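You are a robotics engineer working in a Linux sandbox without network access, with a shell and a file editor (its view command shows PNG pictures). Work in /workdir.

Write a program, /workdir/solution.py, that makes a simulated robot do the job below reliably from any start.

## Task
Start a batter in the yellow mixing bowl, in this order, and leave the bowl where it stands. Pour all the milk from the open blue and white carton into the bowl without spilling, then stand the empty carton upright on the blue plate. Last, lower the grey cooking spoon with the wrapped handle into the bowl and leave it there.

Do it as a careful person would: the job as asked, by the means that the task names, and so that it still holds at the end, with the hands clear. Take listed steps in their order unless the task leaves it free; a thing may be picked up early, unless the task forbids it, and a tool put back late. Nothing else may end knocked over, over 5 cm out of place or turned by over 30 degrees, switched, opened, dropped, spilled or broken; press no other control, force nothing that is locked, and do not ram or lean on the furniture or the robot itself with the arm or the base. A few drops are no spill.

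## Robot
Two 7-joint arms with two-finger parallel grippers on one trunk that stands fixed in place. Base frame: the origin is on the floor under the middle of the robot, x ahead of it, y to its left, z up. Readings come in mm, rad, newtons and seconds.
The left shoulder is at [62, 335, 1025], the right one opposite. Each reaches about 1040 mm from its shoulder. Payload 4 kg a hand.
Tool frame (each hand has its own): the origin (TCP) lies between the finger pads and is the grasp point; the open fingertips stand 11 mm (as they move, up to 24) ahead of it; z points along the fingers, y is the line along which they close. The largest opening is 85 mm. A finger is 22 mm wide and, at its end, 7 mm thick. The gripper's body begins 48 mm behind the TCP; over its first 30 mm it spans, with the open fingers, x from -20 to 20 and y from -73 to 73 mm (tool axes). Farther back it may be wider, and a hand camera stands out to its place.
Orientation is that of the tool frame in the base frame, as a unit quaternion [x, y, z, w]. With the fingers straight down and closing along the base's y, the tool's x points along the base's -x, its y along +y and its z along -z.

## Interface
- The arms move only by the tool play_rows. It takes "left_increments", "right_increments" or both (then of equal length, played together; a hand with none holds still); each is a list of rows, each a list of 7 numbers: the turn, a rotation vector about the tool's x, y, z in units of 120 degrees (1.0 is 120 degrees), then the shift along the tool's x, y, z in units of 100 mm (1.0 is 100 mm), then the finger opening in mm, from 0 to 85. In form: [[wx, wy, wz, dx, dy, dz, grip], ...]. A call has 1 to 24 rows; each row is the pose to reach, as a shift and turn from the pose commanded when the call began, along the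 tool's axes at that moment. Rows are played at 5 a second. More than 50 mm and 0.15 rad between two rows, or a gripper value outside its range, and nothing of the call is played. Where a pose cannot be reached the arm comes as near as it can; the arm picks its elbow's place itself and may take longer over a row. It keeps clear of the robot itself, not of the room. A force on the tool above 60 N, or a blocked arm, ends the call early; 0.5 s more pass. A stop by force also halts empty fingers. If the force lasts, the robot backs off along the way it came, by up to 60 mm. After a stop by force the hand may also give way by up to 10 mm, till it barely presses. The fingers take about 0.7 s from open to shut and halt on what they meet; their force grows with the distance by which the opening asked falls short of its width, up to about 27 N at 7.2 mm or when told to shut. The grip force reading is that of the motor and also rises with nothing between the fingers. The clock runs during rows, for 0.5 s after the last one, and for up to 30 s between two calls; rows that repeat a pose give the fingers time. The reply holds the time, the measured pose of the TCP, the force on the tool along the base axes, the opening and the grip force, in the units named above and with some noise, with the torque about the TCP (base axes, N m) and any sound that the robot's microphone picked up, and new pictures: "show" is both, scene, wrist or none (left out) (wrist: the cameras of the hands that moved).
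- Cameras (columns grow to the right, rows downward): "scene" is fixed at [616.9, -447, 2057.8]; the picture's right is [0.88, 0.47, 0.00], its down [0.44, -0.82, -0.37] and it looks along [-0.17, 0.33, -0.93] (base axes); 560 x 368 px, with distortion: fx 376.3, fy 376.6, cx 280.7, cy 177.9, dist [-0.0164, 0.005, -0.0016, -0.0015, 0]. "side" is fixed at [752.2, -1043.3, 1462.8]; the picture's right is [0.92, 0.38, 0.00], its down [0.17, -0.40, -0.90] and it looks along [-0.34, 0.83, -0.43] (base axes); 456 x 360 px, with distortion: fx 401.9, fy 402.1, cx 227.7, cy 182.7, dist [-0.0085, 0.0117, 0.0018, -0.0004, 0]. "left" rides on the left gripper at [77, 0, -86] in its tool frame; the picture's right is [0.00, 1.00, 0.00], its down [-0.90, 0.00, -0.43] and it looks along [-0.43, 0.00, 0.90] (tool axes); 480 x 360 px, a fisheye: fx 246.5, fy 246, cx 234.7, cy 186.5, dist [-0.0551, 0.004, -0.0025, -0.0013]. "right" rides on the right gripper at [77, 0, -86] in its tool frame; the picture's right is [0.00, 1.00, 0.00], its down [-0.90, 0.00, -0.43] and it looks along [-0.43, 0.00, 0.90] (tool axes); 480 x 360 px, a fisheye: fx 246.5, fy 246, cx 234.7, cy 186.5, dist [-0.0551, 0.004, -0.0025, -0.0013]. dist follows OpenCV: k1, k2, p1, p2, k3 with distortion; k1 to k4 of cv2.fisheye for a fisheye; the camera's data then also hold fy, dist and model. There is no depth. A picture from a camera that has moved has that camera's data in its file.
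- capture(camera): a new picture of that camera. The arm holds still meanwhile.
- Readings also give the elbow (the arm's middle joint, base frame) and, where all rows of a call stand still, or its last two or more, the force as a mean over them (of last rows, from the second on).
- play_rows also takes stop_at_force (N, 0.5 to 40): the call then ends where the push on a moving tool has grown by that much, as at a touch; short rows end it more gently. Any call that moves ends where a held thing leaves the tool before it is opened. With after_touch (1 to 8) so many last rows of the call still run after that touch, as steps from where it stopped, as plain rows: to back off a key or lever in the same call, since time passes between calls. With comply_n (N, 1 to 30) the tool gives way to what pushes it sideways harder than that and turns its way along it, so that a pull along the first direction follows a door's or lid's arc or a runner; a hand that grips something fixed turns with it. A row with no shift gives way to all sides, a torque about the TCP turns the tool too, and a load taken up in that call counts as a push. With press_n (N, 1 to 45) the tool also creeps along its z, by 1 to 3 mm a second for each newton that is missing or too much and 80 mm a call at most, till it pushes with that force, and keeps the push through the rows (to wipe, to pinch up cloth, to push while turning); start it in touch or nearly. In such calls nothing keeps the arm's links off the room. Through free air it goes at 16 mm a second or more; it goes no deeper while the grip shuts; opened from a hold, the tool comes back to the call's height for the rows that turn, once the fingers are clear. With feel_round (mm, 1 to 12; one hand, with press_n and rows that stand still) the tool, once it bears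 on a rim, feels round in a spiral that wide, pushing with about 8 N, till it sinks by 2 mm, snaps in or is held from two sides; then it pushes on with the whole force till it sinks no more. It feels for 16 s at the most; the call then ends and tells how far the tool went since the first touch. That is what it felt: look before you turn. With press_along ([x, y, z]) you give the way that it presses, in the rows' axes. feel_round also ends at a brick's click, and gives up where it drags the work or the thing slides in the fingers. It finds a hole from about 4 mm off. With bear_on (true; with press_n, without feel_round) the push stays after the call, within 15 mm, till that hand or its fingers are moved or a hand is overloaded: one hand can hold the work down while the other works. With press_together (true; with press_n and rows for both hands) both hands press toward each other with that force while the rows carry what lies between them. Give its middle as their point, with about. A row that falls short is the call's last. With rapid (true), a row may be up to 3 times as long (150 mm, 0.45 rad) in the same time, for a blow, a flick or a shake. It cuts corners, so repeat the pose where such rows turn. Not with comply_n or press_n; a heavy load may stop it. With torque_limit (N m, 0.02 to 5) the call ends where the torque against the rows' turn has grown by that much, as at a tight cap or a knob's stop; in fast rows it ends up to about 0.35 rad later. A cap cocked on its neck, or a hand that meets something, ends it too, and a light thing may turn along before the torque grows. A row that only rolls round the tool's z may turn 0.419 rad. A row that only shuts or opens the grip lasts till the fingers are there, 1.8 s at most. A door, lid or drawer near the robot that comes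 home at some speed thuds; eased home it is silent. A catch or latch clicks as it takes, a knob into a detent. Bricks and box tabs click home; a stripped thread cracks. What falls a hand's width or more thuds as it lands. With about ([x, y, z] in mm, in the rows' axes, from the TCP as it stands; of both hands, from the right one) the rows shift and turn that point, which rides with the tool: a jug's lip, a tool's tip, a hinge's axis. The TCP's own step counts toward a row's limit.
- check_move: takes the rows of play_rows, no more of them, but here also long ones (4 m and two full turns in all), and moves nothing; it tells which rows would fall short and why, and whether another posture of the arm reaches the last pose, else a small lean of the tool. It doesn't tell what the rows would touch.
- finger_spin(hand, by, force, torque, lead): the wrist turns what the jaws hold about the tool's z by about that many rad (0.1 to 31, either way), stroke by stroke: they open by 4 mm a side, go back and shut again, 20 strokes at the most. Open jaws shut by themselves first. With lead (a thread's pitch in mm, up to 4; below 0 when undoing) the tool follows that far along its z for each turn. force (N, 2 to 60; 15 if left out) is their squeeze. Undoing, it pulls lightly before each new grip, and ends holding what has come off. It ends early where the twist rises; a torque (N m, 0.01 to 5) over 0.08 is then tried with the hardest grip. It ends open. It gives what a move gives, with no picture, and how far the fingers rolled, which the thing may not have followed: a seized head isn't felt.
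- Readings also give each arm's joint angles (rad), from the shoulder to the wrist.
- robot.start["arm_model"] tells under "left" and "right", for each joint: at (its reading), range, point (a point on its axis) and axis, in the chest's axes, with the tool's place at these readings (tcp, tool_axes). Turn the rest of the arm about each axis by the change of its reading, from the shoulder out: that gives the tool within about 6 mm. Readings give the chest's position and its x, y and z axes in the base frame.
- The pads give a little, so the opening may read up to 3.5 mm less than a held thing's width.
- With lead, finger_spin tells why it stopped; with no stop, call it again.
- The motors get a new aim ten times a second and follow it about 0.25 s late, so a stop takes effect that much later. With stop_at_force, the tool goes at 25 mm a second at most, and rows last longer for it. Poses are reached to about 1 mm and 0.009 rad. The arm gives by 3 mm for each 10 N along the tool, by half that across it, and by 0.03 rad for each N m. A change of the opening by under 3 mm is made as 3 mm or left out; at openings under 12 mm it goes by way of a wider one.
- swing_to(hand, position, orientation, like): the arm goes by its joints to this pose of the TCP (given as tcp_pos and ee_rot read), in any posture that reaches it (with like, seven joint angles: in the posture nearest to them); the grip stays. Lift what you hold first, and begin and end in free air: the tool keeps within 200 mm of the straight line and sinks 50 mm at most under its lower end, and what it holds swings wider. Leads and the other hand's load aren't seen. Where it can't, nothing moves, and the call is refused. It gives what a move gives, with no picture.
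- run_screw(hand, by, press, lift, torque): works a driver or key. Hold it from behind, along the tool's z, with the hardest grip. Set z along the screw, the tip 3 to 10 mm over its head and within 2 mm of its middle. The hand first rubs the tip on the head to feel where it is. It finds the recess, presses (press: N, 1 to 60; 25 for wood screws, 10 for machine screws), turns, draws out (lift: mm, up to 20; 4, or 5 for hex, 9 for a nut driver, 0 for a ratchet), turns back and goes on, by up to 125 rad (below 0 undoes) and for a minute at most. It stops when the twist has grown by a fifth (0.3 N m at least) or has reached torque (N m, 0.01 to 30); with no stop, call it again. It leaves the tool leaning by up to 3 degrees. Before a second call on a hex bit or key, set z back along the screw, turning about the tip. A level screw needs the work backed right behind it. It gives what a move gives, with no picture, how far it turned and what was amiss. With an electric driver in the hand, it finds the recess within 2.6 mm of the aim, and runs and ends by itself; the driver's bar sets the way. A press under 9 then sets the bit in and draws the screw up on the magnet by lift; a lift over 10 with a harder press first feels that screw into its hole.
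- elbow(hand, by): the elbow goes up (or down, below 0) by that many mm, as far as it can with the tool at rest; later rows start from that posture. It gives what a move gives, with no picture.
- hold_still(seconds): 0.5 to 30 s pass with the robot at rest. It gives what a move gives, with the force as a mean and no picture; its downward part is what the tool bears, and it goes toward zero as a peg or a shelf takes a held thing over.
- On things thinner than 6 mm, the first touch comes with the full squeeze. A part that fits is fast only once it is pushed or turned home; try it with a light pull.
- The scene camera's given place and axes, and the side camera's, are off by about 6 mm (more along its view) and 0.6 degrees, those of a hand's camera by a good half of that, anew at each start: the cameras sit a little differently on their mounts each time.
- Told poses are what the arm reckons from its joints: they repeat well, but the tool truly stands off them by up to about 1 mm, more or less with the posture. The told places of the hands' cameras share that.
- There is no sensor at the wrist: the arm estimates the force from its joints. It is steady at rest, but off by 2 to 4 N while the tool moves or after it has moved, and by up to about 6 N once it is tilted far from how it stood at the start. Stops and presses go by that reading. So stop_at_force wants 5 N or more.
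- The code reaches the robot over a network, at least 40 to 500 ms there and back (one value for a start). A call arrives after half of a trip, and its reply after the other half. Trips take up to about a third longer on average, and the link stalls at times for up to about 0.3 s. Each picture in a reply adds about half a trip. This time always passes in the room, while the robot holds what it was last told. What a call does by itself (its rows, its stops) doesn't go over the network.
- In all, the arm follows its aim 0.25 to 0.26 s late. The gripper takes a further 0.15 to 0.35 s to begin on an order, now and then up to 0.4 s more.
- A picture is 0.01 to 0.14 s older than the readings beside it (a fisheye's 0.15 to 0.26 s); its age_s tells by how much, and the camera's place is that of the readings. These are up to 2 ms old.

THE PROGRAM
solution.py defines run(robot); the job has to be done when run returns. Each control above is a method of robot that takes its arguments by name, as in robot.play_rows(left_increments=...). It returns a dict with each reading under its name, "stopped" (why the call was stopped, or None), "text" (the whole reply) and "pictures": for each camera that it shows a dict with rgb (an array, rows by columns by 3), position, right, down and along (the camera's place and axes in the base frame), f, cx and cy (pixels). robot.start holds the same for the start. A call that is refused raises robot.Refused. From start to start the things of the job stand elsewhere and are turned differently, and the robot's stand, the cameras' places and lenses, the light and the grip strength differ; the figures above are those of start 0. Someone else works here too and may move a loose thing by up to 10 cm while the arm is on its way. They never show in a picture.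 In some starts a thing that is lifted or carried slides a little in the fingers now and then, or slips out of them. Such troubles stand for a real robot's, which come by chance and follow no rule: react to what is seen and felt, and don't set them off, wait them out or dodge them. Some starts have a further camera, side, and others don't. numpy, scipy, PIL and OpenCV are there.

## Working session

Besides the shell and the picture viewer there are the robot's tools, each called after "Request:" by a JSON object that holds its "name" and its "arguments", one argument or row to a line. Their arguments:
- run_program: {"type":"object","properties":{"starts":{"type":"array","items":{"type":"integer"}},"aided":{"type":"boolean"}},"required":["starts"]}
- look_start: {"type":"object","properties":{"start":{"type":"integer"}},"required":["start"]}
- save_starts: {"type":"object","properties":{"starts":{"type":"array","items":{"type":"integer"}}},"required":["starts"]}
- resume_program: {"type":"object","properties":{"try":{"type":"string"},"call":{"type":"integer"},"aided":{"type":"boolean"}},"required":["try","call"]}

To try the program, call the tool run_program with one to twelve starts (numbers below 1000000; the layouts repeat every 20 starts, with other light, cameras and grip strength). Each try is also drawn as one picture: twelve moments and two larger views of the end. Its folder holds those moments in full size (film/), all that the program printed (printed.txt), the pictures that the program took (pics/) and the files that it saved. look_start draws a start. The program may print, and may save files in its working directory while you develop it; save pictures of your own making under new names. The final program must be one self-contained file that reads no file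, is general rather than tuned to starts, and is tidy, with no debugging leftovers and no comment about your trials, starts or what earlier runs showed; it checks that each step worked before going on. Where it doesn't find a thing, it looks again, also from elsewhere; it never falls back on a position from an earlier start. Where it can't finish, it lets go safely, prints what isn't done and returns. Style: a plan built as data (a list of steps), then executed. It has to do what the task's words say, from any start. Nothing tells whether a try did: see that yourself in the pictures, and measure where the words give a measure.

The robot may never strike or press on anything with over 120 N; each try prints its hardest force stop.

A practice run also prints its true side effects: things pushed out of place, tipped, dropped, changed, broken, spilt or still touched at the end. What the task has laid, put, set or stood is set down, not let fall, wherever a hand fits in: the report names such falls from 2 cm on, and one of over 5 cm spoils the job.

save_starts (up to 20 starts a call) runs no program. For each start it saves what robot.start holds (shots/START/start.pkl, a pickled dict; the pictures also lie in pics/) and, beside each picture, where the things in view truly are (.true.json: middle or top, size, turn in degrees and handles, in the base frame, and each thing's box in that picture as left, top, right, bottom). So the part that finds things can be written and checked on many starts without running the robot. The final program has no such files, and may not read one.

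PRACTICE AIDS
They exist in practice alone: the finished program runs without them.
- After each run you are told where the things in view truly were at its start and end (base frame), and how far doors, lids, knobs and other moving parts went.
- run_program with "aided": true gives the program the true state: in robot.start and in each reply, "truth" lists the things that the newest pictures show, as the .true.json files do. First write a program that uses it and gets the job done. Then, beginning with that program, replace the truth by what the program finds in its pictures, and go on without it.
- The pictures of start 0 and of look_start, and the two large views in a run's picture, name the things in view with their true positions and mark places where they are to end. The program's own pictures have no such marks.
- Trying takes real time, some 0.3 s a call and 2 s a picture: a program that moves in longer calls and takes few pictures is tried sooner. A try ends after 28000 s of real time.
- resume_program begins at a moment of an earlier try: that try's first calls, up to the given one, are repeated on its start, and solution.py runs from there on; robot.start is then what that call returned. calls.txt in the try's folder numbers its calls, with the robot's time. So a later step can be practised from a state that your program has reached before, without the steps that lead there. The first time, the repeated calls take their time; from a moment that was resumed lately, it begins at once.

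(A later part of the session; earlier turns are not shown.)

Request:
{"name": "run_program", "arguments": {
  "starts": [73016,73017,73018,73019,73020,73021,73022,73023,481204,481207,481210,481213]
}}

```text
start 73016: the program ran to its end; ended at 188 s after 120 calls; force stops 0; side effects: none; picture: runs/044_start73016/film.png
truly, at the start (base frame, mm): blue milk carton middle [681.0, -305.0, 948.0], turned -59.0 degrees; yellow mixing bowl middle [488.0, -61.0, 906.0], turned 90.0 degrees; side plate middle [889.0, -64.0, 860.0], turned -97.0 degrees; grey cooking spoon middle [538.0, 208.0, 868.0], turned -112.0 degrees; carton cap middle [450.0, -270.0, 857.0], turned 90.0 degrees
truly, at the end (base frame, mm): blue milk carton middle [890.0, -64.0, 955.0], turned -47.0 degrees; yellow mixing bowl middle [488.0, -64.0, 906.0], turned 90.0 degrees; side plate middle [889.0, -64.0, 860.0], turned -97.0 degrees; grey cooking spoon middle [487.0, 2.0, 935.0], turned -90.0 degrees; carton cap middle [450.0, -270.0, 857.0], turned 90.0 degrees
truly, parts that move: middle shallow island drawer slides from 0 (shut) to 430 (open) mm: 0 at the start, 0 to 0 on the way, 0 at the end; left shallow island drawer slides from 0 (shut) to 430 (open) mm: 0 at the start, 0 to 0 on the way, 0 at the end
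The milk and the spoon are in the bowl, and the carton stands on the plate.

start 73017: the program ran to its end; ended at 189 s after 121 calls; force stops 0; side effects: none; picture: runs/044_start73017/film.png
truly, at the start (base frame, mm): blue milk carton middle [588.0, -364.0, 948.0], turned 155.0 degrees; yellow mixing bowl middle [538.0, 39.0, 906.0], turned 90.0 degrees; side plate middle [919.0, -367.0, 860.0], turned 47.0 degrees; grey cooking spoon middle [588.0, 308.0, 868.0], turned -112.0 degrees
truly, at the end (base frame, mm): blue milk carton middle [920.0, -366.0, 955.0], turned 114.0 degrees; yellow mixing bowl middle [538.0, 33.0, 906.0], turned 90.0 degrees; side plate middle [919.0, -367.0, 860.0], turned 47.0 degrees; grey cooking spoon middle [536.0, 100.0, 936.0], turned -89.0 degrees; carton cap middle [500.0, -170.0, 857.0], turned 90.0 degrees
truly, parts that move: middle shallow island drawer slides from 0 (shut) to 430 (open) mm: 0 at the start, 0 to 0 on the way, 0 at the end; left shallow island drawer slides from 0 (shut) to 430 (open) mm: 0 at the start, 0 to 0 on the way, 0 at the end
The milk and the spoon are in the bowl, and the carton stands on the plate.

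start 73018: the program ran to its end; ended at 182 s after 121 calls; force stops 0; side effects: none; picture: runs/044_start73018/film.png
truly, at the start (base frame, mm): blue milk carton middle [626.0, -328.0, 948.0], turned -20.0 degrees; yellow mixing bowl middle [538.0, -11.0, 906.0], turned 90.0 degrees; side plate middle [932.0, -323.0, 860.0], turned 124.0 degrees; grey cooking spoon middle [588.0, 258.0, 868.0], turned -112.0 degrees
truly, at the end (base frame, mm): blue milk carton middle [934.0, -314.0, 955.0], turned -64.0 degrees; yellow mixing bowl middle [538.0, -13.0, 906.0], turned 90.0 degrees; side plate middle [932.0, -323.0, 860.0], turned 124.0 degrees; grey cooking spoon middle [538.0, 54.0, 937.0], turned -89.0 degrees; carton cap middle [500.0, -220.0, 857.0], turned 90.0 degrees
truly, parts that move: middle shallow island drawer slides from 0 (shut) to 430 (open) mm: 0 at the start, 0 to 0 on the way, 0 at the end; left shallow island drawer slides from 0 (shut) to 430 (open) mm: 0 at the start, 0 to 0 on the way, 0 at the end
The milk and the spoon are in the bowl, and the carton stands on the plate.

start 73019: the program ran to its end; ended at 253 s after 169 calls; force stops 0; side effects: none; picture: runs/044_start73019/film.png
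truly, at the start (base frame, mm): blue milk carton middle [724.0, -447.0, 948.0], turned 73.0 degrees; yellow mixing bowl middle [538.0, -11.0, 906.0], turned 90.0 degrees; side plate middle [946.0, -218.0, 860.0], turned 11.0 degrees; grey cooking spoon middle [588.0, 258.0, 868.0], turned -112.0 degrees
truly, at the end (base frame, mm): blue milk carton middle [949.0, -211.0, 955.0], turned 125.0 degrees; yellow mixing bowl middle [538.0, -14.0, 906.0], turned 90.0 degrees; side plate middle [946.0, -218.0, 860.0], turned 12.0 degrees; grey cooking spoon middle [537.0, 52.0, 935.0], turned -91.0 degrees; carton cap middle [500.0, -220.0, 857.0], turned 90.0 degrees
truly, parts that move: middle shallow island drawer slides from 0 (shut) to 430 (open) mm: 0 at the start, 0 to 0 on the way, 0 at the end; left shallow island drawer slides from 0 (shut) to 430 (open) mm: 0 at the start, 0 to 0 on the way, 0 at the end
Trying to take the carton: the carton slid in the fingers.
Trying to take the carton: the carton slid in the fingers.
The milk and the spoon are in the bowl, and the carton stands on the plate.

start 73020: the program ran to its end; ended at 180 s after 127 calls; force stops 0; side effects: none; picture: runs/044_start73020/film.png
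truly, at the start (base frame, mm): blue milk carton middle [528.0, -424.0, 948.0], turned -93.0 degrees; yellow mixing bowl middle [488.0, -11.0, 906.0], turned 90.0 degrees; side plate middle [747.0, -198.0, 860.0], turned -2.0 degrees; grey cooking spoon middle [538.0, 258.0, 868.0], turned -112.0 degrees; carton cap middle [450.0, -220.0, 857.0], turned 90.0 degrees
truly, at the end (base frame, mm): blue milk carton middle [739.0, -188.0, 955.0], turned -142.0 degrees; yellow mixing bowl middle [488.0, -13.0, 906.0], turned 90.0 degrees; side plate middle [747.0, -198.0, 860.0], turned -2.0 degrees; grey cooking spoon middle [489.0, 54.0, 937.0], turned -89.0 degrees; carton cap middle [450.0, -220.0, 857.0], turned 90.0 degrees
truly, parts that move: middle shallow island drawer slides from 0 (shut) to 430 (open) mm: 0 at the start, 0 to 0 on the way, 0 at the end; left shallow island drawer slides from 0 (shut) to 430 (open) mm: 0 at the start, 0 to 0 on the way, 0 at the end
The milk and the spoon are in the bowl, and the carton stands on the plate.

start 73021: the program ran to its end; ended at 180 s after 123 calls; force stops 0; side effects: none; picture: runs/044_start73021/film.png
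truly, at the start (base frame, mm): blue milk carton middle [664.0, -371.0, 948.0], turned 166.0 degrees; yellow mixing bowl middle [538.0, -61.0, 906.0], turned 90.0 degrees; side plate middle [923.0, -152.0, 860.0], turned -112.0 degrees; grey cooking spoon middle [588.0, 208.0, 868.0], turned -112.0 degrees
truly, at the end (base frame, mm): blue milk carton middle [924.0, -153.0, 955.0], turned 127.0 degrees; yellow mixing bowl middle [538.0, -64.0, 906.0], turned 90.0 degrees; side plate middle [923.0, -152.0, 860.0], turned -112.0 degrees; grey cooking spoon middle [536.0, 2.0, 936.0], turned -90.0 degrees; carton cap middle [500.0, -270.0, 857.0], turned 90.0 degrees
truly, parts that move: middle shallow island drawer slides from 0 (shut) to 430 (open) mm: 0 at the start, 0 to 0 on the way, 0 at the end; left shallow island drawer slides from 0 (shut) to 430 (open) mm: 0 at the start, 0 to 0 on the way, 0 at the end
The milk and the spoon are in the bowl, and the carton stands on the plate.

start 73022: the program ran to its end; ended at 187 s after 122 calls; force stops 0; side effects: none; picture: runs/044_start73022/film.png
truly, at the start (base frame, mm): blue milk carton middle [590.0, -504.0, 948.0], turned -120.0 degrees; yellow mixing bowl middle [538.0, -61.0, 906.0], turned 90.0 degrees; side plate middle [895.0, -421.0, 860.0], turned 35.0 degrees; grey cooking spoon middle [588.0, 208.0, 868.0], turned -112.0 degrees
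truly, at the end (base frame, mm): blue milk carton middle [903.0, -428.0, 955.0], turned -162.0 degrees; yellow mixing bowl middle [538.0, -66.0, 906.0], turned 90.0 degrees; side plate middle [895.0, -421.0, 860.0], turned 35.0 degrees; grey cooking spoon middle [537.0, 1.0, 937.0], turned -90.0 degrees; carton cap middle [500.0, -270.0, 857.0], turned 90.0 degrees
truly, parts that move: middle shallow island drawer slides from 0 (shut) to 430 (open) mm: 0 at the start, 0 to 0 on the way, 0 at the end; left shallow island drawer slides from 0 (shut) to 430 (open) mm: 0 at the start, 0 to 0 on the way, 0 at the end
The milk and the spoon are in the bowl, and the carton stands on the plate.

start 73023: the program ran to its end; ended at 217 s after 125 calls; force stops 0; side effects: none; picture: runs/044_start73023/film.png
truly, at the start (base frame, mm): blue milk carton middle [830.0, -247.0, 948.0], turned -36.0 degrees; yellow mixing bowl middle [538.0, -11.0, 906.0], turned 90.0 degrees; side plate middle [847.0, 8.0, 860.0], turned -39.0 degrees; grey cooking spoon middle [588.0, 258.0, 868.0], turned -112.0 degrees
truly, at the end (base frame, mm): blue milk carton middle [851.0, 11.0, 955.0], turned -41.0 degrees; yellow mixing bowl middle [538.0, -14.0, 906.0], turned 90.0 degrees; side plate middle [847.0, 8.0, 860.0], turned -40.0 degrees; grey cooking spoon middle [539.0, 53.0, 936.0], turned -88.0 degrees; carton cap middle [500.0, -220.0, 857.0], turned 90.0 degrees
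truly, parts that move: middle shallow island drawer slides from 0 (shut) to 430 (open) mm: 0 at the start, 0 to 0 on the way, 0 at the end; left shallow island drawer slides from 0 (shut) to 430 (open) mm: 0 at the start, 0 to 0 on the way, 0 at the end
The milk and the spoon are in the bowl, and the carton stands on the plate.

start 481204: the program ran to its end; ended at 234 s after 140 calls; force stops 0; side effects: none; picture: runs/044_start481204/film.png
truly, at the start (base frame, mm): blue milk carton middle [592.0, -442.0, 948.0], turned 16.0 degrees; yellow mixing bowl middle [588.0, -61.0, 906.0], turned 90.0 degrees; side plate middle [954.0, -80.0, 860.0], turned 106.0 degrees; grey cooking spoon middle [638.0, 208.0, 868.0], turned -112.0 degrees
truly, at the end (base frame, mm): blue milk carton middle [954.0, -91.0, 955.0], turned 39.0 degrees; yellow mixing bowl middle [588.0, -61.0, 906.0], turned 90.0 degrees; side plate middle [954.0, -80.0, 860.0], turned 106.0 degrees; grey cooking spoon middle [589.0, 7.0, 937.0], turned -90.0 degrees; carton cap middle [550.0, -270.0, 857.0], turned 90.0 degrees
truly, parts that move: middle shallow island drawer slides from 0 (shut) to 430 (open) mm: 0 at the start, 0 to 0 on the way, 0 at the end; left shallow island drawer slides from 0 (shut) to 430 (open) mm: 0 at the start, 0 to 0 on the way, 0 at the end
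The milk and the spoon are in the bowl, and the carton stands on the plate.

start 481207: the program ran to its end; ended at 330 s after 191 calls; force stops 0; side effects: none; picture: runs/044_start481207/film.png
truly, at the start (base frame, mm): blue milk carton middle [574.0, -421.0, 948.0], turned -12.0 degrees; yellow mixing bowl middle [538.0, 39.0, 906.0], turned 90.0 degrees; side plate middle [802.0, -283.0, 860.0], turned 67.0 degrees; grey cooking spoon middle [588.0, 308.0, 868.0], turned -112.0 degrees
truly, at the end (base frame, mm): blue milk carton middle [814.0, -291.0, 955.0], turned -59.0 degrees; yellow mixing bowl middle [538.0, 36.0, 906.0], turned 90.0 degrees; side plate middle [802.0, -283.0, 860.0], turned 67.0 degrees; grey cooking spoon middle [537.0, 102.0, 935.0], turned -91.0 degrees; carton cap middle [500.0, -170.0, 857.0], turned 90.0 degrees
truly, parts that move: middle shallow island drawer slides from 0 (shut) to 430 (open) mm: 0 at the start, 0 to 0 on the way, 0 at the end; left shallow island drawer slides from 0 (shut) to 430 (open) mm: 0 at the start, 0 to 0 on the way, 0 at the end
Trying to take the spoon: the spoon slid in the fingers.
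Trying to take the spoon: the spoon slid in the fingers.
The milk and the spoon are in the bowl, and the carton stands on the plate.

start 481210: the program ran to its end; ended at 178 s after 123 calls; force stops 0; side effects: none; picture: runs/044_start481210/film.png
truly, at the start (base frame, mm): blue milk carton middle [525.0, -456.0, 948.0], turned 85.0 degrees; yellow mixing bowl middle [538.0, -11.0, 906.0], turned 90.0 degrees; side plate middle [734.0, -440.0, 860.0], turned -91.0 degrees; grey cooking spoon middle [588.0, 258.0, 868.0], turned -112.0 degrees; carton cap middle [500.0, -220.0, 857.0], turned 90.0 degrees
truly, at the end (base frame, mm): blue milk carton middle [732.0, -436.0, 955.0], turned 16.0 degrees; yellow mixing bowl middle [538.0, -13.0, 906.0], turned 90.0 degrees; side plate middle [734.0, -440.0, 860.0], turned -91.0 degrees; grey cooking spoon middle [537.0, 53.0, 935.0], turned -91.0 degrees; carton cap middle [500.0, -220.0, 857.0], turned 90.0 degrees
truly, parts that move: middle shallow island drawer slides from 0 (shut) to 430 (open) mm: 0 at the start, 0 to 0 on the way, 0 at the end; left shallow island drawer slides from 0 (shut) to 430 (open) mm: 0 at the start, 0 to 0 on the way, 0 at the end
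The milk and the spoon are in the bowl, and the carton stands on the plate.

start 481213: the program ran to its end; ended at 250 s after 170 calls; force stops 0; side effects: none; picture: runs/044_start481213/film.png
truly, at the start (base frame, mm): blue milk carton middle [808.0, -428.0, 948.0], turned 10.0 degrees; yellow mixing bowl middle [538.0, -61.0, 906.0], turned 90.0 degrees; side plate middle [826.0, -90.0, 860.0], turned -152.0 degrees; grey cooking spoon middle [588.0, 208.0, 868.0], turned -112.0 degrees
truly, at the end (base frame, mm): blue milk carton middle [822.0, -90.0, 955.0], turned 53.0 degrees; yellow mixing bowl middle [538.0, -64.0, 906.0], turned 90.0 degrees; side plate middle [826.0, -90.0, 860.0], turned -153.0 degrees; grey cooking spoon middle [538.0, 2.0, 935.0], turned -90.0 degrees; carton cap middle [500.0, -270.0, 857.0], turned 90.0 degrees
truly, parts that move: middle shallow island drawer slides from 0 (shut) to 430 (open) mm: 0 at the start, 0 to 0 on the way, 0 at the end; left shallow island drawer slides from 0 (shut) to 430 (open) mm: 0 at the start, 0 to 0 on the way, 0 at the end
Trying to take the carton: the carton slid in the fingers.
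Trying to take the spoon: the spoon slid in the fingers.
The milk and the spoon are in the bowl, and the carton stands on the plate.
```

```bash
cd /workdir && sed -n 420,800p solution.py
```

```text
    name: str
    shape: Callable
    pattern: Callable
    level: float                # the height at which the pattern is seen
    cell: float = 6             # the grain at which it is looked for
    yaws: range = range(1)      # the turns that look different
    twist: float = 0            # how unsure its turn is when it is first found
    body: np.ndarray = None     # points round it
    widths: tuple = ()          # the least and the most that fingers shut on it read
    play: tuple = ()            # how it may shift and turn in the fingers, in the tool's axes


BOWL = Thing("bowl", bowl_shape, bowl_pattern, 80)
PLATE = Thing("plate", plate_shape, plate_pattern, 18)
CARTON = Thing("carton", carton_shape, carton_pattern, 185, 4, range(0, 90, 15), 8,
               body=np.array(list(product((-37, 37), (-37, 37), np.linspace(0, 175, 15)))
                             + list(product((-17, 17), (-17, 17), [CARTON_HEIGHT]))),
               widths=(64, 80), play=(7, 1, 4, 3, 4, 0))
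SPOON = Thing("spoon", spoon_shape, spoon_pattern, 25, 6, range(0, 360, 8), 3,
              body=np.array([(x, y + side * (half + 3), z) for side in (-1, 1)
                             for x, y, z, half, _ in np.vstack([SPOON_WRAP, SPOON_BLADE])]),
              widths=(22, 43), play=(4, 2, 3, 2, 3, 2))


def facing(thing, frame, heading):
    """Of the frames that tell the same pose of a symmetric thing, the one nearest to a heading."""
    period = thing.yaws.stop
    return frame @ turn(Z, period * round((heading - yaw_of(frame)) / period))


def candidates(view, thing, middle, reach):
    """The likeliest poses of a thing, by its pattern, within a reach in x and y of a place."""
    def grid(half):
        marks = [np.arange(-(h // thing.cell), h // thing.cell + 1) * thing.cell for h in (*half, 0)]
        return np.stack(np.meshgrid(*marks, indexing="ij"), -1)[:, :, 0]

    offsets, spots = grid(np.add(reach, 160)), grid((160, 160))
    pixels = view.pixels(middle + offsets + thing.level * Z)
    plan, seen = view.colours(pixels), view.shows(pixels)
    if not seen.any():
        return []
    plan[~seen] = np.median(plan[seen], axis=0)
    scores = []
    for yaw in thing.yaws:
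        x, y, _ = np.moveaxis(apply(turn(Z, -yaw), spots), -1, 0)
        scores.append(np.min([cv2.filter2D(plan @ np.float32(cue), -1, a / a.sum() - b / b.sum())
                              for a, b, cue in thing.pattern(x, y)], axis=0))
    score = np.max(scores, axis=0) * (abs(offsets[..., :2]) < reach).all(axis=2)
    peaks = (score == cv2.dilate(score, np.ones((13, 13)))) & (score > 2)
    places, yaws = middle + offsets[peaks], np.array(thing.yaws)[np.argmax(scores, axis=0)[peaks]]
    return [standing(places[k], yaws[k]) for k in np.argsort(-score[peaks])[:5]]


def best_of(fits):
    return max(fits, key=lambda found: found[1], default=(None, 0))


def search(view, thing, middle, reach):
    """The best fit of a thing that stands somewhere near a place, and its quality."""
    return best_of(fit(view, thing.shape, frame, (8, 8, 0, 0, 0, thing.twist), in_view=0.6)
                   for frame in candidates(view, thing, middle, reach))


def rolled(degrees):
    """A turn of the spoon about the line from its collar to its tip."""
    axis = SPOON_TIP - SPOON_COLLAR
    return shift(*SPOON_TIP) @ turn(axis / np.linalg.norm(axis), degrees) @ shift(*-SPOON_TIP)


def laid(roll):
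    """The pose in which the spoon comes to rest on a level top with that roll, its collar over the origin."""
    skin = np.vstack([(x, y, z) + ring(1, 0, 16)[:, ::-1] * (0, wide, thick)
                      for x, y, z, wide, thick in np.vstack([SPOON_WRAP, SPOON_BLADE])])
    lies = [turn(Y, pitch) @ rolled(roll) for pitch in np.arange(-15, 15, 0.5)]
    lie = min((up(-apply(lie, skin)[:, 2].min()) @ lie for lie in lies), key=lambda lie: apply(lie, SPOON_MIDDLE)[2])
    return shift(*apply(lie, SPOON_COLLAR) * (-1, -1, 0)) @ lie


def propped(spoon, level):
    """Whether the spoon at this pose is borne by more than the worktop."""
    return apply(spoon, SPOON.body)[:, 2].max() > level + 90


def fit_any_side_up(view, rough, level):
    """The best fit of the spoon near a pose, however it has rolled, and its quality."""
    if propped(rough, level):
        fits = [fit(view, spoon_shape, rough @ rolled(roll), (6, 6, 6, 15, 3, 3), up(18)) for roll in range(0, 360, 60)]
        return best_of(fit(view, spoon_shape, found, (3, 3, 3, 8, 2, 2), up(18), 0.6) for found, _ in fits)
    collar, tip = apply(rough, [SPOON_COLLAR, SPOON_TIP])
    lies = [standing((*collar[:2], level), bearing(tip - collar)) @ laid(roll) for roll in range(0, 360, 15)]
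    return best_of(fit(view, spoon_shape, lie, (8, 8, 0, 0, 0, 3), inverse(tilt_of(lie)), 0.6) for lie in lies)


def stands_out(view, axes, places):
    """How much darker than its surroundings the spoon's blade would be at each of many poses."""
    blade, half = SPOON_BLADE[1:, :3], SPOON_BLADE[1:, 3:4] * Y
    wrap = SPOON_WRAP[1:, :3] - 6 * X
    dark = np.vstack([blade + 0.5 * half, blade - 0.5 * half, blade[[0, 0, 0, -2]] - 10 * X])
    light = np.vstack([blade + half + 8 * Y, blade - half - 8 * Y, wrap, SPOON_TIP + 10 * X])
    pixels = view.pixels(np.einsum("nij,skj->nski", axes, [light, dark]) + places[:, None, None])
    colours = view.colours(pixels)
    contrast = colours[:, 0, :, 0] - colours[:, 1, :, 0] - np.maximum(abs(colours[:, 1, :, 2]) - 15, 0)
    return (np.clip(contrast, -10, 20) * view.shows(pixels).all(axis=1)).mean(axis=1)


def guess_on_bowl(view, bowl):
    """The likeliest pose of the spoon with its shaft on the bowl's rim and one of its ends on a floor.

    A guess tells where round the rim it bears, how askew it lies, its pitch, and which part of it bears.
    """
    random = np.random.default_rng(0)
    guesses = random.uniform((0, -65, -55, -110), (360, 65, 35, 100), (300000, 4))
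    for scatter in (1, 0.6, 0.3, 0):
        around, askew, pitch, part = guesses.T
        axes = Rotation.from_euler("ZY", np.column_stack([around + askew, pitch]), degrees=True)
        rim = Rotation.from_rotvec(around[:, None] * Z, degrees=True).apply((7 - BOWL_RADIUS, 0, BOWL_HEIGHT))
        places = rim - axes.apply(part[:, None] * X + 22 * Z)
        butt, tip = places + axes.apply(SPOON_BUTT), places + axes.apply(SPOON_TIP)
        inside = (np.hypot(*tip.T[:2]) < 105) & (abs(tip[:, 2] - 25) < 25) & (part < -20)
        borne = np.flatnonzero((inside | (abs(butt[:, 2] - 13) < 12)) & (abs(askew) < 65))[:30000]
        axes, places = axes[borne].as_matrix(), places[borne] + place_of(bowl)
        best = np.argsort(-stands_out(view, axes, places))[:600]
        guesses = random.normal(np.tile(guesses[borne[best]], (60, 1)), scatter * np.array((4, 4, 4, 12)))
    return pose(axes[best[0]], places[best[0]])


def search_fallen(view, bowl):
    """The best fit of the spoon however it has fallen, below the camera or against the bowl, and its quality."""
    level = bowl[2, 3]
    roughs = candidates(view, SPOON, np.append(view.eye[:2], level), (300, 300))[:3] + [guess_on_bowl(view, bowl)]
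    return best_of(fit_any_side_up(view, rough, level) for rough in roughs)


# ---------------------------------------------------------------- arms

WIDE_OPEN, CAMERA_TILT, BACK_OFF, LOW_ELBOW = 85, 25.5, 85, 1100
SHOULDERS = {"left": (60, 335, 1025), "right": (60, -335, 1025)}
POSTURES = {"left": [-0.9, 0.3, -0.8, 1.8, -0.9, 1.1, 1.8], "right": [-0.3, 0.4, 0.3, 1.6, 1.3, -1.4, -0.9]}
HOMES = {"left": standing((480, 250, 1220), -70) @ pointing(35),
         "right": standing((600, -400, 1220), 45) @ pointing(20)}

# Points round the fingers, the gripper's body, its camera and the wrist, in the tool frame.
HAND = np.vstack([*product((-12, 12), (-60, 60), (-20, 10)), *product((-20, 20), (-75, 75), (-80, -60, -40)),
                  *product([105], (-25, 25), (-110, -70)), *[ring(50, z, 8) for z in range(-320, -70, 25)]])


class Setback(Exception):
    """Something did not go as planned."""


def expect(condition, otherwise):
    if not condition:
        raise Setback(otherwise)


class Arm:
    """One arm with its gripper and camera."""

    def __init__(self, robot, name):
        self.robot, self.name, self.reply = robot, name, robot.start
        self.opening = WIDE_OPEN
        self.held = None        # the thing in the fingers
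        self.grip = None        # the tool's pose in that thing's frame
        self.way_back = []      # the poses by which the hand came in from free air
        view = View(robot.start["pictures"][name])
        fingers, quality = fit(view, finger_shape, self.tool, (4, 4, 4, 0, 0, 0))
        self.mount = apply(inverse(fingers if quality > SURE else self.tool), view.eye)

    def reading(self, key):
        return self.reply[f"{self.name}_{key}"]

    @property
    def tool(self):
        return pose(Rotation.from_quat(self.reading("ee_rot")).as_matrix(), self.reading("tcp_pos"))

    @property
    def width(self):
        return self.reading("grip_width")

    @property
    def eye(self):
        return apply(self.tool, self.mount)

    @property
    def load(self):
        """The pose of the held thing."""
        return self.tool @ inverse(self.grip)

    def outward(self, frame):
        """The bearing from the shoulder to a pose."""
        return bearing(place_of(frame) - SHOULDERS[self.name])

    def watching(self, eye, target):
        """The tool pose that has the camera at the eye and the target in view above the fingers."""
        sight = np.subtract(target, eye)
        slope = np.degrees(np.arctan2(-sight[2], np.hypot(*sight[:2])))
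        return standing(eye, bearing(sight)) @ pointing(slope + 6 - CAMERA_TILT) @ shift(*-self.mount)

    def rows(self, poses):
        steps = inverse(self.tool) @ np.array(poses)
        turns = np.degrees(Rotation.from_matrix(steps[:, :3, :3]).as_rotvec()) / 120
        rows = np.column_stack([turns, steps[:, :3, 3] / 100, np.full(len(steps), self.opening)])
        return {f"{self.name}_increments": rows.tolist()}

    def reaches(self, poses):
        return "every row is in reach" in self.robot.check_move(**self.rows(poses))["text"]

    def play(self, poses, **options):
        """Pass through poses, keeping the elbow up. Returns why the arm stopped on the way, or None."""
        for first in range(0, len(poses), 12):
            if self.reading("elbow")[2] < LOW_ELBOW:
                with suppress(self.robot.Refused):
                    self.reply = self.robot.elbow(hand=self.name, by=150)
            self.reply = self.robot.play_rows(**self.rows(poses[first:first + 12]), **options)
            stop = self.reply["stopped"]
            if stop and "left the tool" in stop:
                self.wait(1)
            if self.held and self.width < 8:
                lost, self.held = self.held, None
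                raise Setback(f"the {lost.name} slipped out of the fingers")
            if stop:
                return stop
        return None

    def follow(self, poses, **options):
        stop = self.play(line(self.tool, poses[0], 45, 8) + poses[1:], **options)
        expect(not stop, f"the {self.name} arm stopped: {stop}")
        expect(np.less(gap(self.tool, poses[-1]), (10, 5)).all(), f"the {self.name} arm fell short")

    def move(self, target, mm=40, degrees=7, **options):
        self.follow(line(self.tool, target, mm, degrees), **options)

    def swing(self, target):
        self.reply = self.robot.swing_to(
            hand=self.name, position=place_of(target).tolist(), like=POSTURES[self.name],
            orientation=Rotation.from_matrix(target[:3, :3]).as_quat().tolist())
        expect(not self.reply["stopped"], f"the {self.name} arm stopped: {self.reply['stopped']}")

    def travel(self, target):
        """Cross free air, in a straight line if the arm can."""
        if self.reaches([target]):
            self.move(target)
        else:
            self.swing(target)

    def wait(self, seconds):
        """Hold still. Returns the weight that the hand reads meanwhile."""
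        self.reply = self.robot.hold_still(seconds=seconds)
        return -self.reading("ft_force")[2]

    def set_fingers(self, opening):
        self.opening = float(min(opening, WIDE_OPEN))
        self.play([self.tool])

    def let_go(self):
        """Ease the fingers open and draw them back from what they held."""
        self.held = None
        for opening in (self.width + 6, max(self.width + 12, 65)):
            self.set_fingers(opening)
        self.play(line(self.tool, self.tool @ shift(0, 0, -BACK_OFF), 12, 5))
        self.way_back = [up(120) @ self.tool]

    def withdraw(self):
        while self.way_back:
            self.play(line(self.tool, self.way_back.pop(), 20, 5))

    def go_home(self):
        """Rise over everything, and take up the usual place and posture."""
        self.opening = WIDE_OPEN
        self.play(line(self.tool, up(HOMES[self.name][2, 3] - self.tool[2, 3]) @ self.tool, 30, 5))
        self.swing(HOMES[self.name])


# ---------------------------------------------------------------- looking, taking and carrying

USUAL_WORKTOP, CARRY, TRIES = 850, 155, 6
WORKSPACE_MIDDLE, WORKSPACE_REACH = (750, 0), (400, 750)

# Where each hand's camera goes to search the worktop, and the place that it looks at.
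LOOKOUTS = {
    "left": [((520, 480, 1320), (600, 280)), ((470, 300, 1370), (720, 0)), ((450, 130, 1370), (700, -250))],
    "right": [((520, -560, 1350), (760, -300)), ((420, -620, 1350), (540, -380)), ((560, -680, 1350), (760, -520))],
}


class Kitchen:
    """Both arms, and where each thing was last seen."""

    def __init__(self, robot):
        self.robot = robot
        self.left, self.right = self.arms = Arm(robot, "left"), Arm(robot, "right")
        self.level = USUAL_WORKTOP
        self.scene_error = np.zeros(3)
        self.seen = {}
        self.bare_floor = np.inf    # the lightness of the bowl's floor without milk
        self.poured = False

    def set_level(self, level):
        self.level = level
        self.seen = {thing: up(level - frame[2, 3]) @ frame for thing, frame in self.seen.items()}

    def view(self, arm=None, subject=None):
        """A new picture from an arm's camera or the scene camera, less what the robot hides."""
        camera = arm.name if arm else "scene"
        picture = self.robot.capture(camera=camera)["pictures"][camera]
        view = View(picture, arm.eye if arm else picture["position"] - self.scene_error)
        for other in self.arms:
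            for part in hand_blocks(arm.width) if other is arm else [HAND]:
                view.hide(apply(other.tool, part))
            if other.held not in (None, subject):
                view.hide(apply(other.load, other.held.body))
        return view

    def spot(self, thing, view):
        """Search a whole picture for a thing. Returns whether it is there."""
        found, quality = search(view, thing, np.append(WORKSPACE_MIDDLE, self.level), WORKSPACE_REACH)
        if quality <= SURE and thing is SPOON and view.fisheye:
            found, quality = search_fallen(view, self.seen[BOWL])
        if quality > SURE:
            self.seen[thing] = found
        return quality > SURE

    def find(self, thing, arm):
        """Search for a thing, from other places too if the hand is free to go there."""
        for lookout in [None] + ([] if arm.held else LOOKOUTS[arm.name]):
            if lookout:
                arm.opening = WIDE_OPEN
                arm.travel(arm.watching(lookout[0], (*lookout[1], self.level)))
            if self.spot(thing, self.view(arm)) or self.spot(thing, self.view()):
                return self.seen[thing]
        raise Setback(f"the {thing.name} is nowhere to be seen")

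    def recall(self, thing, arm):
        return self.seen[thing] if thing in self.seen else self.find(thing, arm)

    def glance(self, thing, view, height=0, least=FAIR):
        """Look for a thing at its last place. Returns whether it is still there."""
        last = self.seen[thing]
        aloft = thing is SPOON and propped(last, self.level)
        spread = (6, 6, 6, 0, 3, 2) if aloft else (6, 6, height, 0, 0, thing.twist / 2)
        found, quality = fit(view, thing.shape, last, spread, inverse(tilt_of(last)))
        if quality > least:
            self.seen[thing] = found
        return quality > least

    def locate(self, thing):
        """The present pose of the bowl or the plate, from whichever camera shows it."""
        for arm in (self.left, None, self.right):
            view = self.view(arm)
            if (thing in self.seen and self.glance(thing, view)) or self.spot(thing, view):
                return self.seen[thing]
        return self.find(thing, self.left)

    def clears_bowl(self, tool):
        points = apply(tool, HAND) - place_of(self.seen[BOWL])
        return ((np.hypot(*points.T[:2]) > BOWL_RADIUS + 15) | (points[:, 2] > BOWL_HEIGHT + 8)).all()

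    def choose(self, arm, ways, poses):
        """The first way whose tool poses clear the bowl and are within the arm's reach."""
        for way in ways:
            if all(map(self.clears_bowl, poses(way))) and arm.reaches(poses(way)):
                return way
        raise Setback(f"the {arm.name} arm finds no way there")

    def grasp(self, arm, thing, ways, opening):
        """Close in on a thing, looking before each stage, and shut the fingers on it.

        A way is a list of tool poses, from the first look to the grip.
        """
        way = self.choose(arm, ways, lambda way: [*way, up(CARRY) @ way[-1]])
        arm.opening = WIDE_OPEN
        arm.move(way[0])
        arm.opening = opening
        for stage in inverse(self.seen[thing]) @ way[1:]:
            if not self.glance(thing, self.view(arm), 2 * (thing is CARTON), DOUBTFUL):
                del self.seen[thing]
                raise Setback(f"the {thing.name} is not where it was")
            arm.way_back.append(arm.tool)
            arm.move(self.seen[thing] @ stage, 25, stop_at_force=10)
        arm.set_fingers(0)
        arm.way_back.clear()
```

```bash
cd /workdir && sed -n 800,1140p solution.py
```

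```text
        arm.way_back.clear()
        expect(thing.widths[0] < arm.width < thing.widths[1], f"the fingers did not shut on the {thing.name}")
        arm.held, arm.grip = thing, inverse(self.seen[thing]) @ arm.tool
        self.check_grip(arm)
        before = self.seen[thing]
        self.seen[thing] = standing((*arm.load[:2, 3], before[2, 3]), yaw_of(arm.load)) @ tilt_of(before)

    def check_grip(self, arm):
        """See how the held thing lies in the fingers now. Returns how far it has slid."""
        thing, last = arm.held, arm.load
        view, middle = self.view(arm, thing), thing.body.mean(axis=0)
        fits = [fit(view, thing.shape, last, thing.play, arm.grip)]
        if best_of(fits)[1] <= SURE:
            fits.append(fit(view, thing.shape, last, 3 * np.array(thing.play), arm.grip))
        found, quality = best_of(fits)
        expect(quality > DOUBTFUL, f"the {thing.name} cannot be made out in the fingers")
        arm.grip = inverse(found) @ arm.tool
        return np.linalg.norm(apply(found, middle) - apply(last, middle))

    def lift(self, arm, height, mm):
        """Raise the held thing to a height over its place, and see that it came along."""
        arm.move(up(height) @ self.seen[arm.held] @ arm.grip, mm, 3)
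        expect(self.check_grip(arm) < 5, f"the {arm.held.name} slid in the fingers")

    def bring(self, arm, target, headings, stages, later):
        """Carry the held thing through stages given in a target's frame, looking after each.

        That frame is turned to the first heading at which the later poses can be reached as well,
        and is returned. Where the target has been moved meanwhile, the hand starts over.
        """
        for _ in range(TRIES):
            planned = self.locate(target)
            turned = self.choose(arm, [turn(Z, heading) for heading in headings],
                                 lambda way: [planned @ way @ stage @ arm.grip for stage in stages + later])
            for stage in stages:
                arm.move(self.seen[target] @ turned @ stage @ arm.grip, 22, 4)
                arm.way_back.append(arm.tool)
                expect(self.check_grip(arm) < 20, f"the {arm.held.name} slid in the fingers")
                if spacing(planned, self.locate(target)) > 15:
                    break
            else:
                return self.seen[target] @ turned
            arm.withdraw()
        raise Setback(f"the {target.name} does not stay in one place")

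    def set_down(self, arm, spot):
        """Lower the held thing onto a spot until that bears it, and let go.

        The thing may hang lower than is known, so a touch higher up counts too if it is felt twice.
        """
        arm.play(line(arm.tool, up(arm.load[2, 3] - spot[2, 3]) @ spot @ arm.grip, 22, 4))
        support = spot[2, 3]
        for _ in range(TRIES):
            touch = arm.play(line(arm.tool, up(-12) @ spot @ arm.grip, 2, 1), stop_at_force=6)
            if not touch or abs(arm.load[2, 3] - support) < 5:
                break
            support = arm.load[2, 3]
        self.seen[arm.held] = spot
        arm.let_go()

    def clear_hand(self, arm):
        """Put back what a hand holds, and bring it out into free air."""
        arm.withdraw()
        if arm.held:
            self.set_down(arm, self.seen[arm.held])
        elif arm.opening == 0:
            arm.let_go()
        arm.withdraw()
        arm.go_home()


# ---------------------------------------------------------------- the steps

CARTON_GRIP = up(105) @ pointing(10)
ONTO_WRAP = [shift(ahead, 0, height) @ pointing(80) for ahead, height in ((55, 200), (0, 90), (0, 30), (0, 0))]

# The tilts to which the carton is turned, and the degrees a row on the way there.
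POURING = [(55, 4), (100, 1.5), (130, 2.5), (160, 4)]

# The spoon in the bowl: its pitch, its tip's reach past the middle and its tip's height.
DIPPING = [(15, 50, 160), (30, 50, 50)]
SEATING = [(27, 60, 11), (25, 79, 10), (22.5, 79, 8)]


def watch_bowl(kitchen, height=400):
    """The pose from which the left hand's camera looks into the bowl."""
    bowl = kitchen.recall(BOWL, kitchen.left)
    return kitchen.left.watching(apply(bowl, (-62, 232, height)), apply(bowl, (0, 0, 90)))


def floor_lightness(kitchen):
    view = kitchen.view(kitchen.left)
    pixels = view.pixels(apply(kitchen.seen[BOWL], np.vstack([ring(radius, 20, 12) for radius in (15, 30, 45)])))
    expect(view.shows(pixels).any(), "the bowl's floor is hidden")
    return np.median(view.colours(pixels)[view.shows(pixels), 0])


def survey(kitchen):
    """Find the things from above, then the bowl and the worktop's height from close by."""
    overview = kitchen.view()
    from_above = [thing for thing in (BOWL, PLATE, CARTON, SPOON) if kitchen.spot(thing, overview)]
    kitchen.left.swing(watch_bowl(kitchen))
    kitchen.right.swing(HOMES["right"])
    rough = kitchen.seen[BOWL]
    kitchen.locate(BOWL)
    expect(kitchen.glance(BOWL, kitchen.view(kitchen.left), height=8), "the bowl cannot be made out from close by")
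    if BOWL in from_above and spacing(rough, kitchen.seen[BOWL]) < 40:
        error = (place_of(rough) - place_of(kitchen.seen[BOWL])) * (1, 1, 0)
        kitchen.scene_error += error
        kitchen.seen.update({thing: shift(*-error) @ kitchen.seen[thing] for thing in from_above[1:]})
    kitchen.set_level(kitchen.seen[BOWL][2, 3])


def ways_to_carton(arm, carton):
    """The ways to take the carton by two of its faces, those that suit the arm best first."""
    handiest = arm.outward(carton) + 25
    ways = []
    for side, askew, back in product((0, 90, -90), (0, -7, 7, -14, 14, -21, 21), (115, BACK_OFF)):
        frame = facing(CARTON, carton, handiest + side) @ turn(Z, askew)
        off = (yaw_of(frame) - handiest + 180) % 360 - 180
        stages = [shift(-back, 0, 260) @ pointing(15)]
        stages += [shift(-distance, 0, 0) @ CARTON_GRIP for distance in (back, 60, 15, 0)]
        if -70 < off < 90:
            ways.append((abs(askew) + 0.1 * abs(off) - 0.3 * back, frame @ stages))
    return [way for _, way in sorted(ways, key=lambda rated: rated[0])]


def take_carton(kitchen):
    """Grip the carton from the side and lift it."""
    arm = kitchen.right
    kitchen.grasp(arm, CARTON, ways_to_carton(arm, kitchen.recall(CARTON, arm)), WIDE_OPEN)
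    if not kitchen.poured:
        kitchen.set_level(kitchen.seen[CARTON][2, 3])
    for height, mm in ((15, 5), (60, 10), (CARRY, 15)):
        kitchen.lift(arm, height, mm)


def squared(arm):
    """The carton's pose in a frame at its foot that faces the way of the fingers."""
    return turn(Z, -bearing(arm.grip[:3, 2]))


def tilted(arm, tilt):
    """The carton's pose in the bowl's frame at a tilt, with its lip as low as is safe."""
    short_of_middle = np.interp(tilt, (40, 90, 130, 180), (65, 55, 30, -10))
    carton = shift(0, -short_of_middle, 0) @ turn(X, -tilt) @ shift(0, -17, -CARTON_HEIGHT) @ squared(arm)
    points = np.vstack([apply(carton, CARTON.body), apply(carton @ arm.grip, HAND)])
    least = np.interp(np.hypot(*points.T[:2]), (80, 105, 165, 230), (125, 135, 135, 30))
    return up((least - points[:, 2]).max() + np.interp(tilt, (0, 40), (20, 0))) @ carton


def pour_milk(kitchen):
    """Turn the carton over above the bowl, slowly while the milk runs, until it has drained."""
    arm = kitchen.right
    kitchen.left.travel(watch_bowl(kitchen))
    bowl = kitchen.bring(arm, BOWL, (65, 80, 50, 95, 35), [tilted(arm, 0), tilted(arm, 35)],
                         [tilted(arm, tilt) for tilt in (80, 120, 160)])
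    kitchen.bare_floor = min(kitchen.bare_floor, floor_lightness(kitchen))
    tilt = 35
    for end, step in POURING:
        poses = [bowl @ tilted(arm, t) @ arm.grip for t in np.linspace(tilt, end, round((end - tilt) / step) + 1)]
        arm.way_back += poses[:-1:4]
        arm.follow(poses[1:])
        tilt = end
    weights = [arm.wait(1.5), arm.wait(1.5)]
    while weights[-2] - weights[-1] > 0.2 and len(weights) < 12:
        weights.append(arm.wait(1.5))
    arm.follow([bowl @ tilted(arm, t) @ arm.grip for t in range(tilt - 5, 30, -5)])
    arm.way_back.clear()
    lightness = floor_lightness(kitchen)
    arm.follow([bowl @ tilted(arm, t) @ arm.grip for t in range(30, -1, -5)])
    expect(lightness > 1.15 * kitchen.bare_floor, "no milk shows in the bowl")
    kitchen.poured = True


def stand_carton(kitchen):
    """Set the carton down in the middle of the plate, and see that it stands there."""
    arm, left = kitchen.right, kitchen.left
    kitchen.check_grip(arm)
    left.travel(left.watching(left.eye, place_of(kitchen.recall(PLATE, left))))
    handiest = arm.outward(kitchen.seen[PLATE]) + 25
    headings = [handiest + off for off in sorted(range(-60, 81, 10), key=abs)]
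    on_plate = up(PLATE_FLOOR) @ squared(arm)
    arriving = [up(height) @ on_plate for height in (CARRY - PLATE_FLOOR, 25)]
    leaving = [shift(-back, 0, height) @ on_plate for back, height in ((0, 0), (BACK_OFF, 15), (BACK_OFF, 135))]
    plate = kitchen.bring(arm, PLATE, headings, arriving, leaving)
    kitchen.set_down(arm, plate @ on_plate)
    carton, quality = fit(kitchen.view(arm), carton_shape, kitchen.seen.pop(CARTON), (5, 5, 2, 1.5, 1.5, 5))
    expect(quality > FAIR and lean_of(carton) < 6, "the carton does not stand where it was put")
    kitchen.seen[CARTON] = standing(place_of(carton), yaw_of(carton))
    arm.withdraw()
    arm.go_home()
    expect(spacing(carton, kitchen.locate(PLATE)) < 35, "the carton is not in the middle of the plate")


def wrap_of(spoon, level):
    """The frame in which the spoon is gripped: x along its wrap, rising if the head is propped up, y level."""
    butt, middle, collar = apply(spoon, [SPOON_BUTT, (-115, 0, 20), SPOON_COLLAR])
    slope = turn(Y, -np.degrees(np.arcsin(max(spoon[2, 0], 0))))
    return standing((*middle[:2], max(middle[2], level + 20)), bearing(collar - butt)) @ slope @ up(6)


def ways_to_spoon(spoon, level):
    """The ways to take the spoon by its wrap from above, the most upright first."""
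    wrap = wrap_of(spoon, level)
    return [up(0.35 * abs(lean)) @ wrap @ turn(X, lean) @ ONTO_WRAP for lean in (0, 12, -12, 24, -24)]


def look_over_spoon(kitchen):
    """See from close above how the spoon lies, searching anew if it has left its last place."""
    arm = kitchen.left
    for _ in range(2):
        kitchen.recall(SPOON, arm)
        rough = kitchen.seen.pop(SPOON)
        arm.opening = WIDE_OPEN
        arm.move(kitchen.choose(arm, ways_to_spoon(rough, kitchen.level), lambda way: [way[0]])[0])
        spoon, quality = fit_any_side_up(kitchen.view(arm), rough, kitchen.level)
        if quality > FAIR:
            kitchen.seen[SPOON] = spoon
            return
    raise Setback("the spoon cannot be made out from close by")


def out_from_under_rim(kitchen):
    """The spoon turned about its wrap till it can rise past the bowl, rather away from the worktop's edge."""
    spoon = kitchen.seen[SPOON]
    pivot = shift(*place_of(wrap_of(spoon, kitchen.level)))
    free = []
    for sense in (1, -1):
        for angle in range(0, 50, 5):
            turned = pivot @ turn(Z, sense * angle) @ inverse(pivot) @ spoon
            room = np.hypot(*apply(inverse(kitchen.seen[BOWL]) @ turned, SPOON.body).T[:2]).min()
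            if room > BOWL_RADIUS + 12:
                free.append(turned)
            if not BOWL_FOOT + 12 < room <= BOWL_RADIUS + 12:
                break
    return max(free, key=lambda frame: place_of(frame)[0], default=spoon)


def take_spoon(kitchen):
    """Grip the spoon by its wrap from above, free its head, and lift it."""
    arm = kitchen.left
    kitchen.locate(BOWL)
    look_over_spoon(kitchen)
    kitchen.grasp(arm, SPOON, ways_to_spoon(kitchen.seen[SPOON], kitchen.level), 65)
    kitchen.lift(arm, 12, 4)
    kitchen.seen[SPOON] = out_from_under_rim(kitchen)
    for height, mm in ((14, 10), (60, 10), (CARRY, 18)):
        kitchen.lift(arm, height, mm)


def dipped(arm, pitch, reach, height):
    """The spoon's pose in the bowl's frame: right side up, unless it had to be taken another way."""
    roll = min(range(-180, 180, 5), key=lambda roll: (rolled(roll) @ arm.grip)[2, 2])
    lie = up(7 * abs(np.sin(np.radians(roll)))) @ rolled(roll) if abs(roll) > 35 else pose()
    return shift(reach, 0, height) @ turn(Y, pitch) @ shift(-161, 0, -1) @ lie


def lay_spoon(kitchen):
    """Lower the spoon's head into the milk, rest its handle on the rim, and let go once the milk is calm."""
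    arm = kitchen.left
    dipping, seating = ([dipped(arm, *stage) for stage in stages] for stages in (DIPPING, SEATING))
    bowl = kitchen.bring(arm, BOWL, (-90, -75, -105, -60, -120, -45), dipping, seating)
    for stage, mm in zip(seating, (6, 3, 2)):
        arm.move(bowl @ stage @ arm.grip, mm, 1)
    arm.wait(7)
    kitchen.seen[SPOON] = arm.load
    arm.let_go()
    arm.withdraw()
    arm.opening = WIDE_OPEN
    arm.travel(arm.watching(apply(bowl, (-210, -160, 430)), apply(bowl, (-70, 0, 90))))
    check_spoon(kitchen)


def check_spoon(kitchen):
    """See that the spoon has its head low in the bowl, and that it does not rock on the rim."""
    arm = kitchen.left
    arm.wait(1.5)
    view = kitchen.view(arm)
    spoon, quality = fit(view, spoon_shape, kitchen.seen[SPOON], (4, 3, 3, 0, 3, 2), shift(*SPOON_COLLAR))
    if quality < FAIR:
        spoon, quality = fit_any_side_up(view, kitchen.seen[SPOON], kitchen.level)
    tip = apply(inverse(kitchen.seen[BOWL]) @ spoon, SPOON_TIP)
    expect(quality > FAIR and np.hypot(*tip[:2]) < 110 and tip[2] < 70, "the spoon does not lie in the bowl")
    pixels = view.pixels(apply(spoon, np.vstack([SPOON.body, SPOON_BLADE[:, :3]])))
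    for pause in (0.5, 0.8, 1.1):
        arm.wait(pause)
        change = kitchen.view(arm).colours(pixels) - view.colours(pixels)
        expect(abs(change[:, 0] - np.median(change[:, 0])).mean() < 5, "the spoon does not lie still")


@dataclass
class Step:
    goal: str
    action: Callable
    again: Callable = None      # what has to be done anew before another try


PLAN = [
    Step("find the bowl", survey),
    Step("take the carton", take_carton),
    Step("pour the milk into the bowl", pour_milk, again=take_carton),
    Step("stand the carton on the plate", stand_carton, again=take_carton),
    Step("take the spoon", take_spoon),
    Step("lower the spoon into the bowl", lay_spoon, again=take_spoon),
]


def works(kitchen, goal, action, *arguments):
    """Run an action. Returns whether it worked, and tells why if it did not."""
    try:
        action(kitchen, *arguments)
    except (Setback, kitchen.robot.Refused) as trouble:
        print(f"Trying to {goal}: {trouble}.")
        return False
    return True


def carry_out(kitchen, step):
    """Try a step until it works, clearing the hands after each setback. Returns whether it did."""
    for attempt in range(TRIES):
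        actions = [step.again, step.action] if attempt and step.again else [step.action]
        if all(works(kitchen, step.goal, action) for action in actions):
            return True
        for arm in kitchen.arms:
            if not works(kitchen, "clear a hand", Kitchen.clear_hand, arm):
                works(kitchen, "clear a hand", Kitchen.clear_hand, arm)
        if any(arm.held for arm in kitchen.arms):
            break
    return False


def run(robot):
    kitchen = Kitchen(robot)
    for number, step in enumerate(PLAN):
        if not carry_out(kitchen, step):
            print("Not done: " + "; ".join(left.goal for left in PLAN[number:]) + ".")
            return
    print("The milk and the spoon are in the bowl, and the carton stands on the plate.")
```

```bash
cd /workdir && python dev/ends.py 044 && md5sum solution.py && cat dev/ends.py
```

```text
838692ab46e0341d3983b79a5e47d4a5  solution.py
import sys,glob,cv2,numpy as np
ims=[]
for d in sorted(glob.glob(f'/workdir/runs/{sys.argv[1]}_start*')):
    f=sorted(glob.glob(d+'/pics/*left.png'))[-1]; im=cv2.imread(f); cv2.putText(im,d[-3:],(5,350),0,.7,(0,0,255),2); ims.append(im)
while len(ims)%4: ims.append(ims[0]*0)
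cv2.imwrite('/workdir/pics/z.png',np.vstack([np.hstack(ims[k:k+4]) for k in range(0,len(ims),4)]))
```

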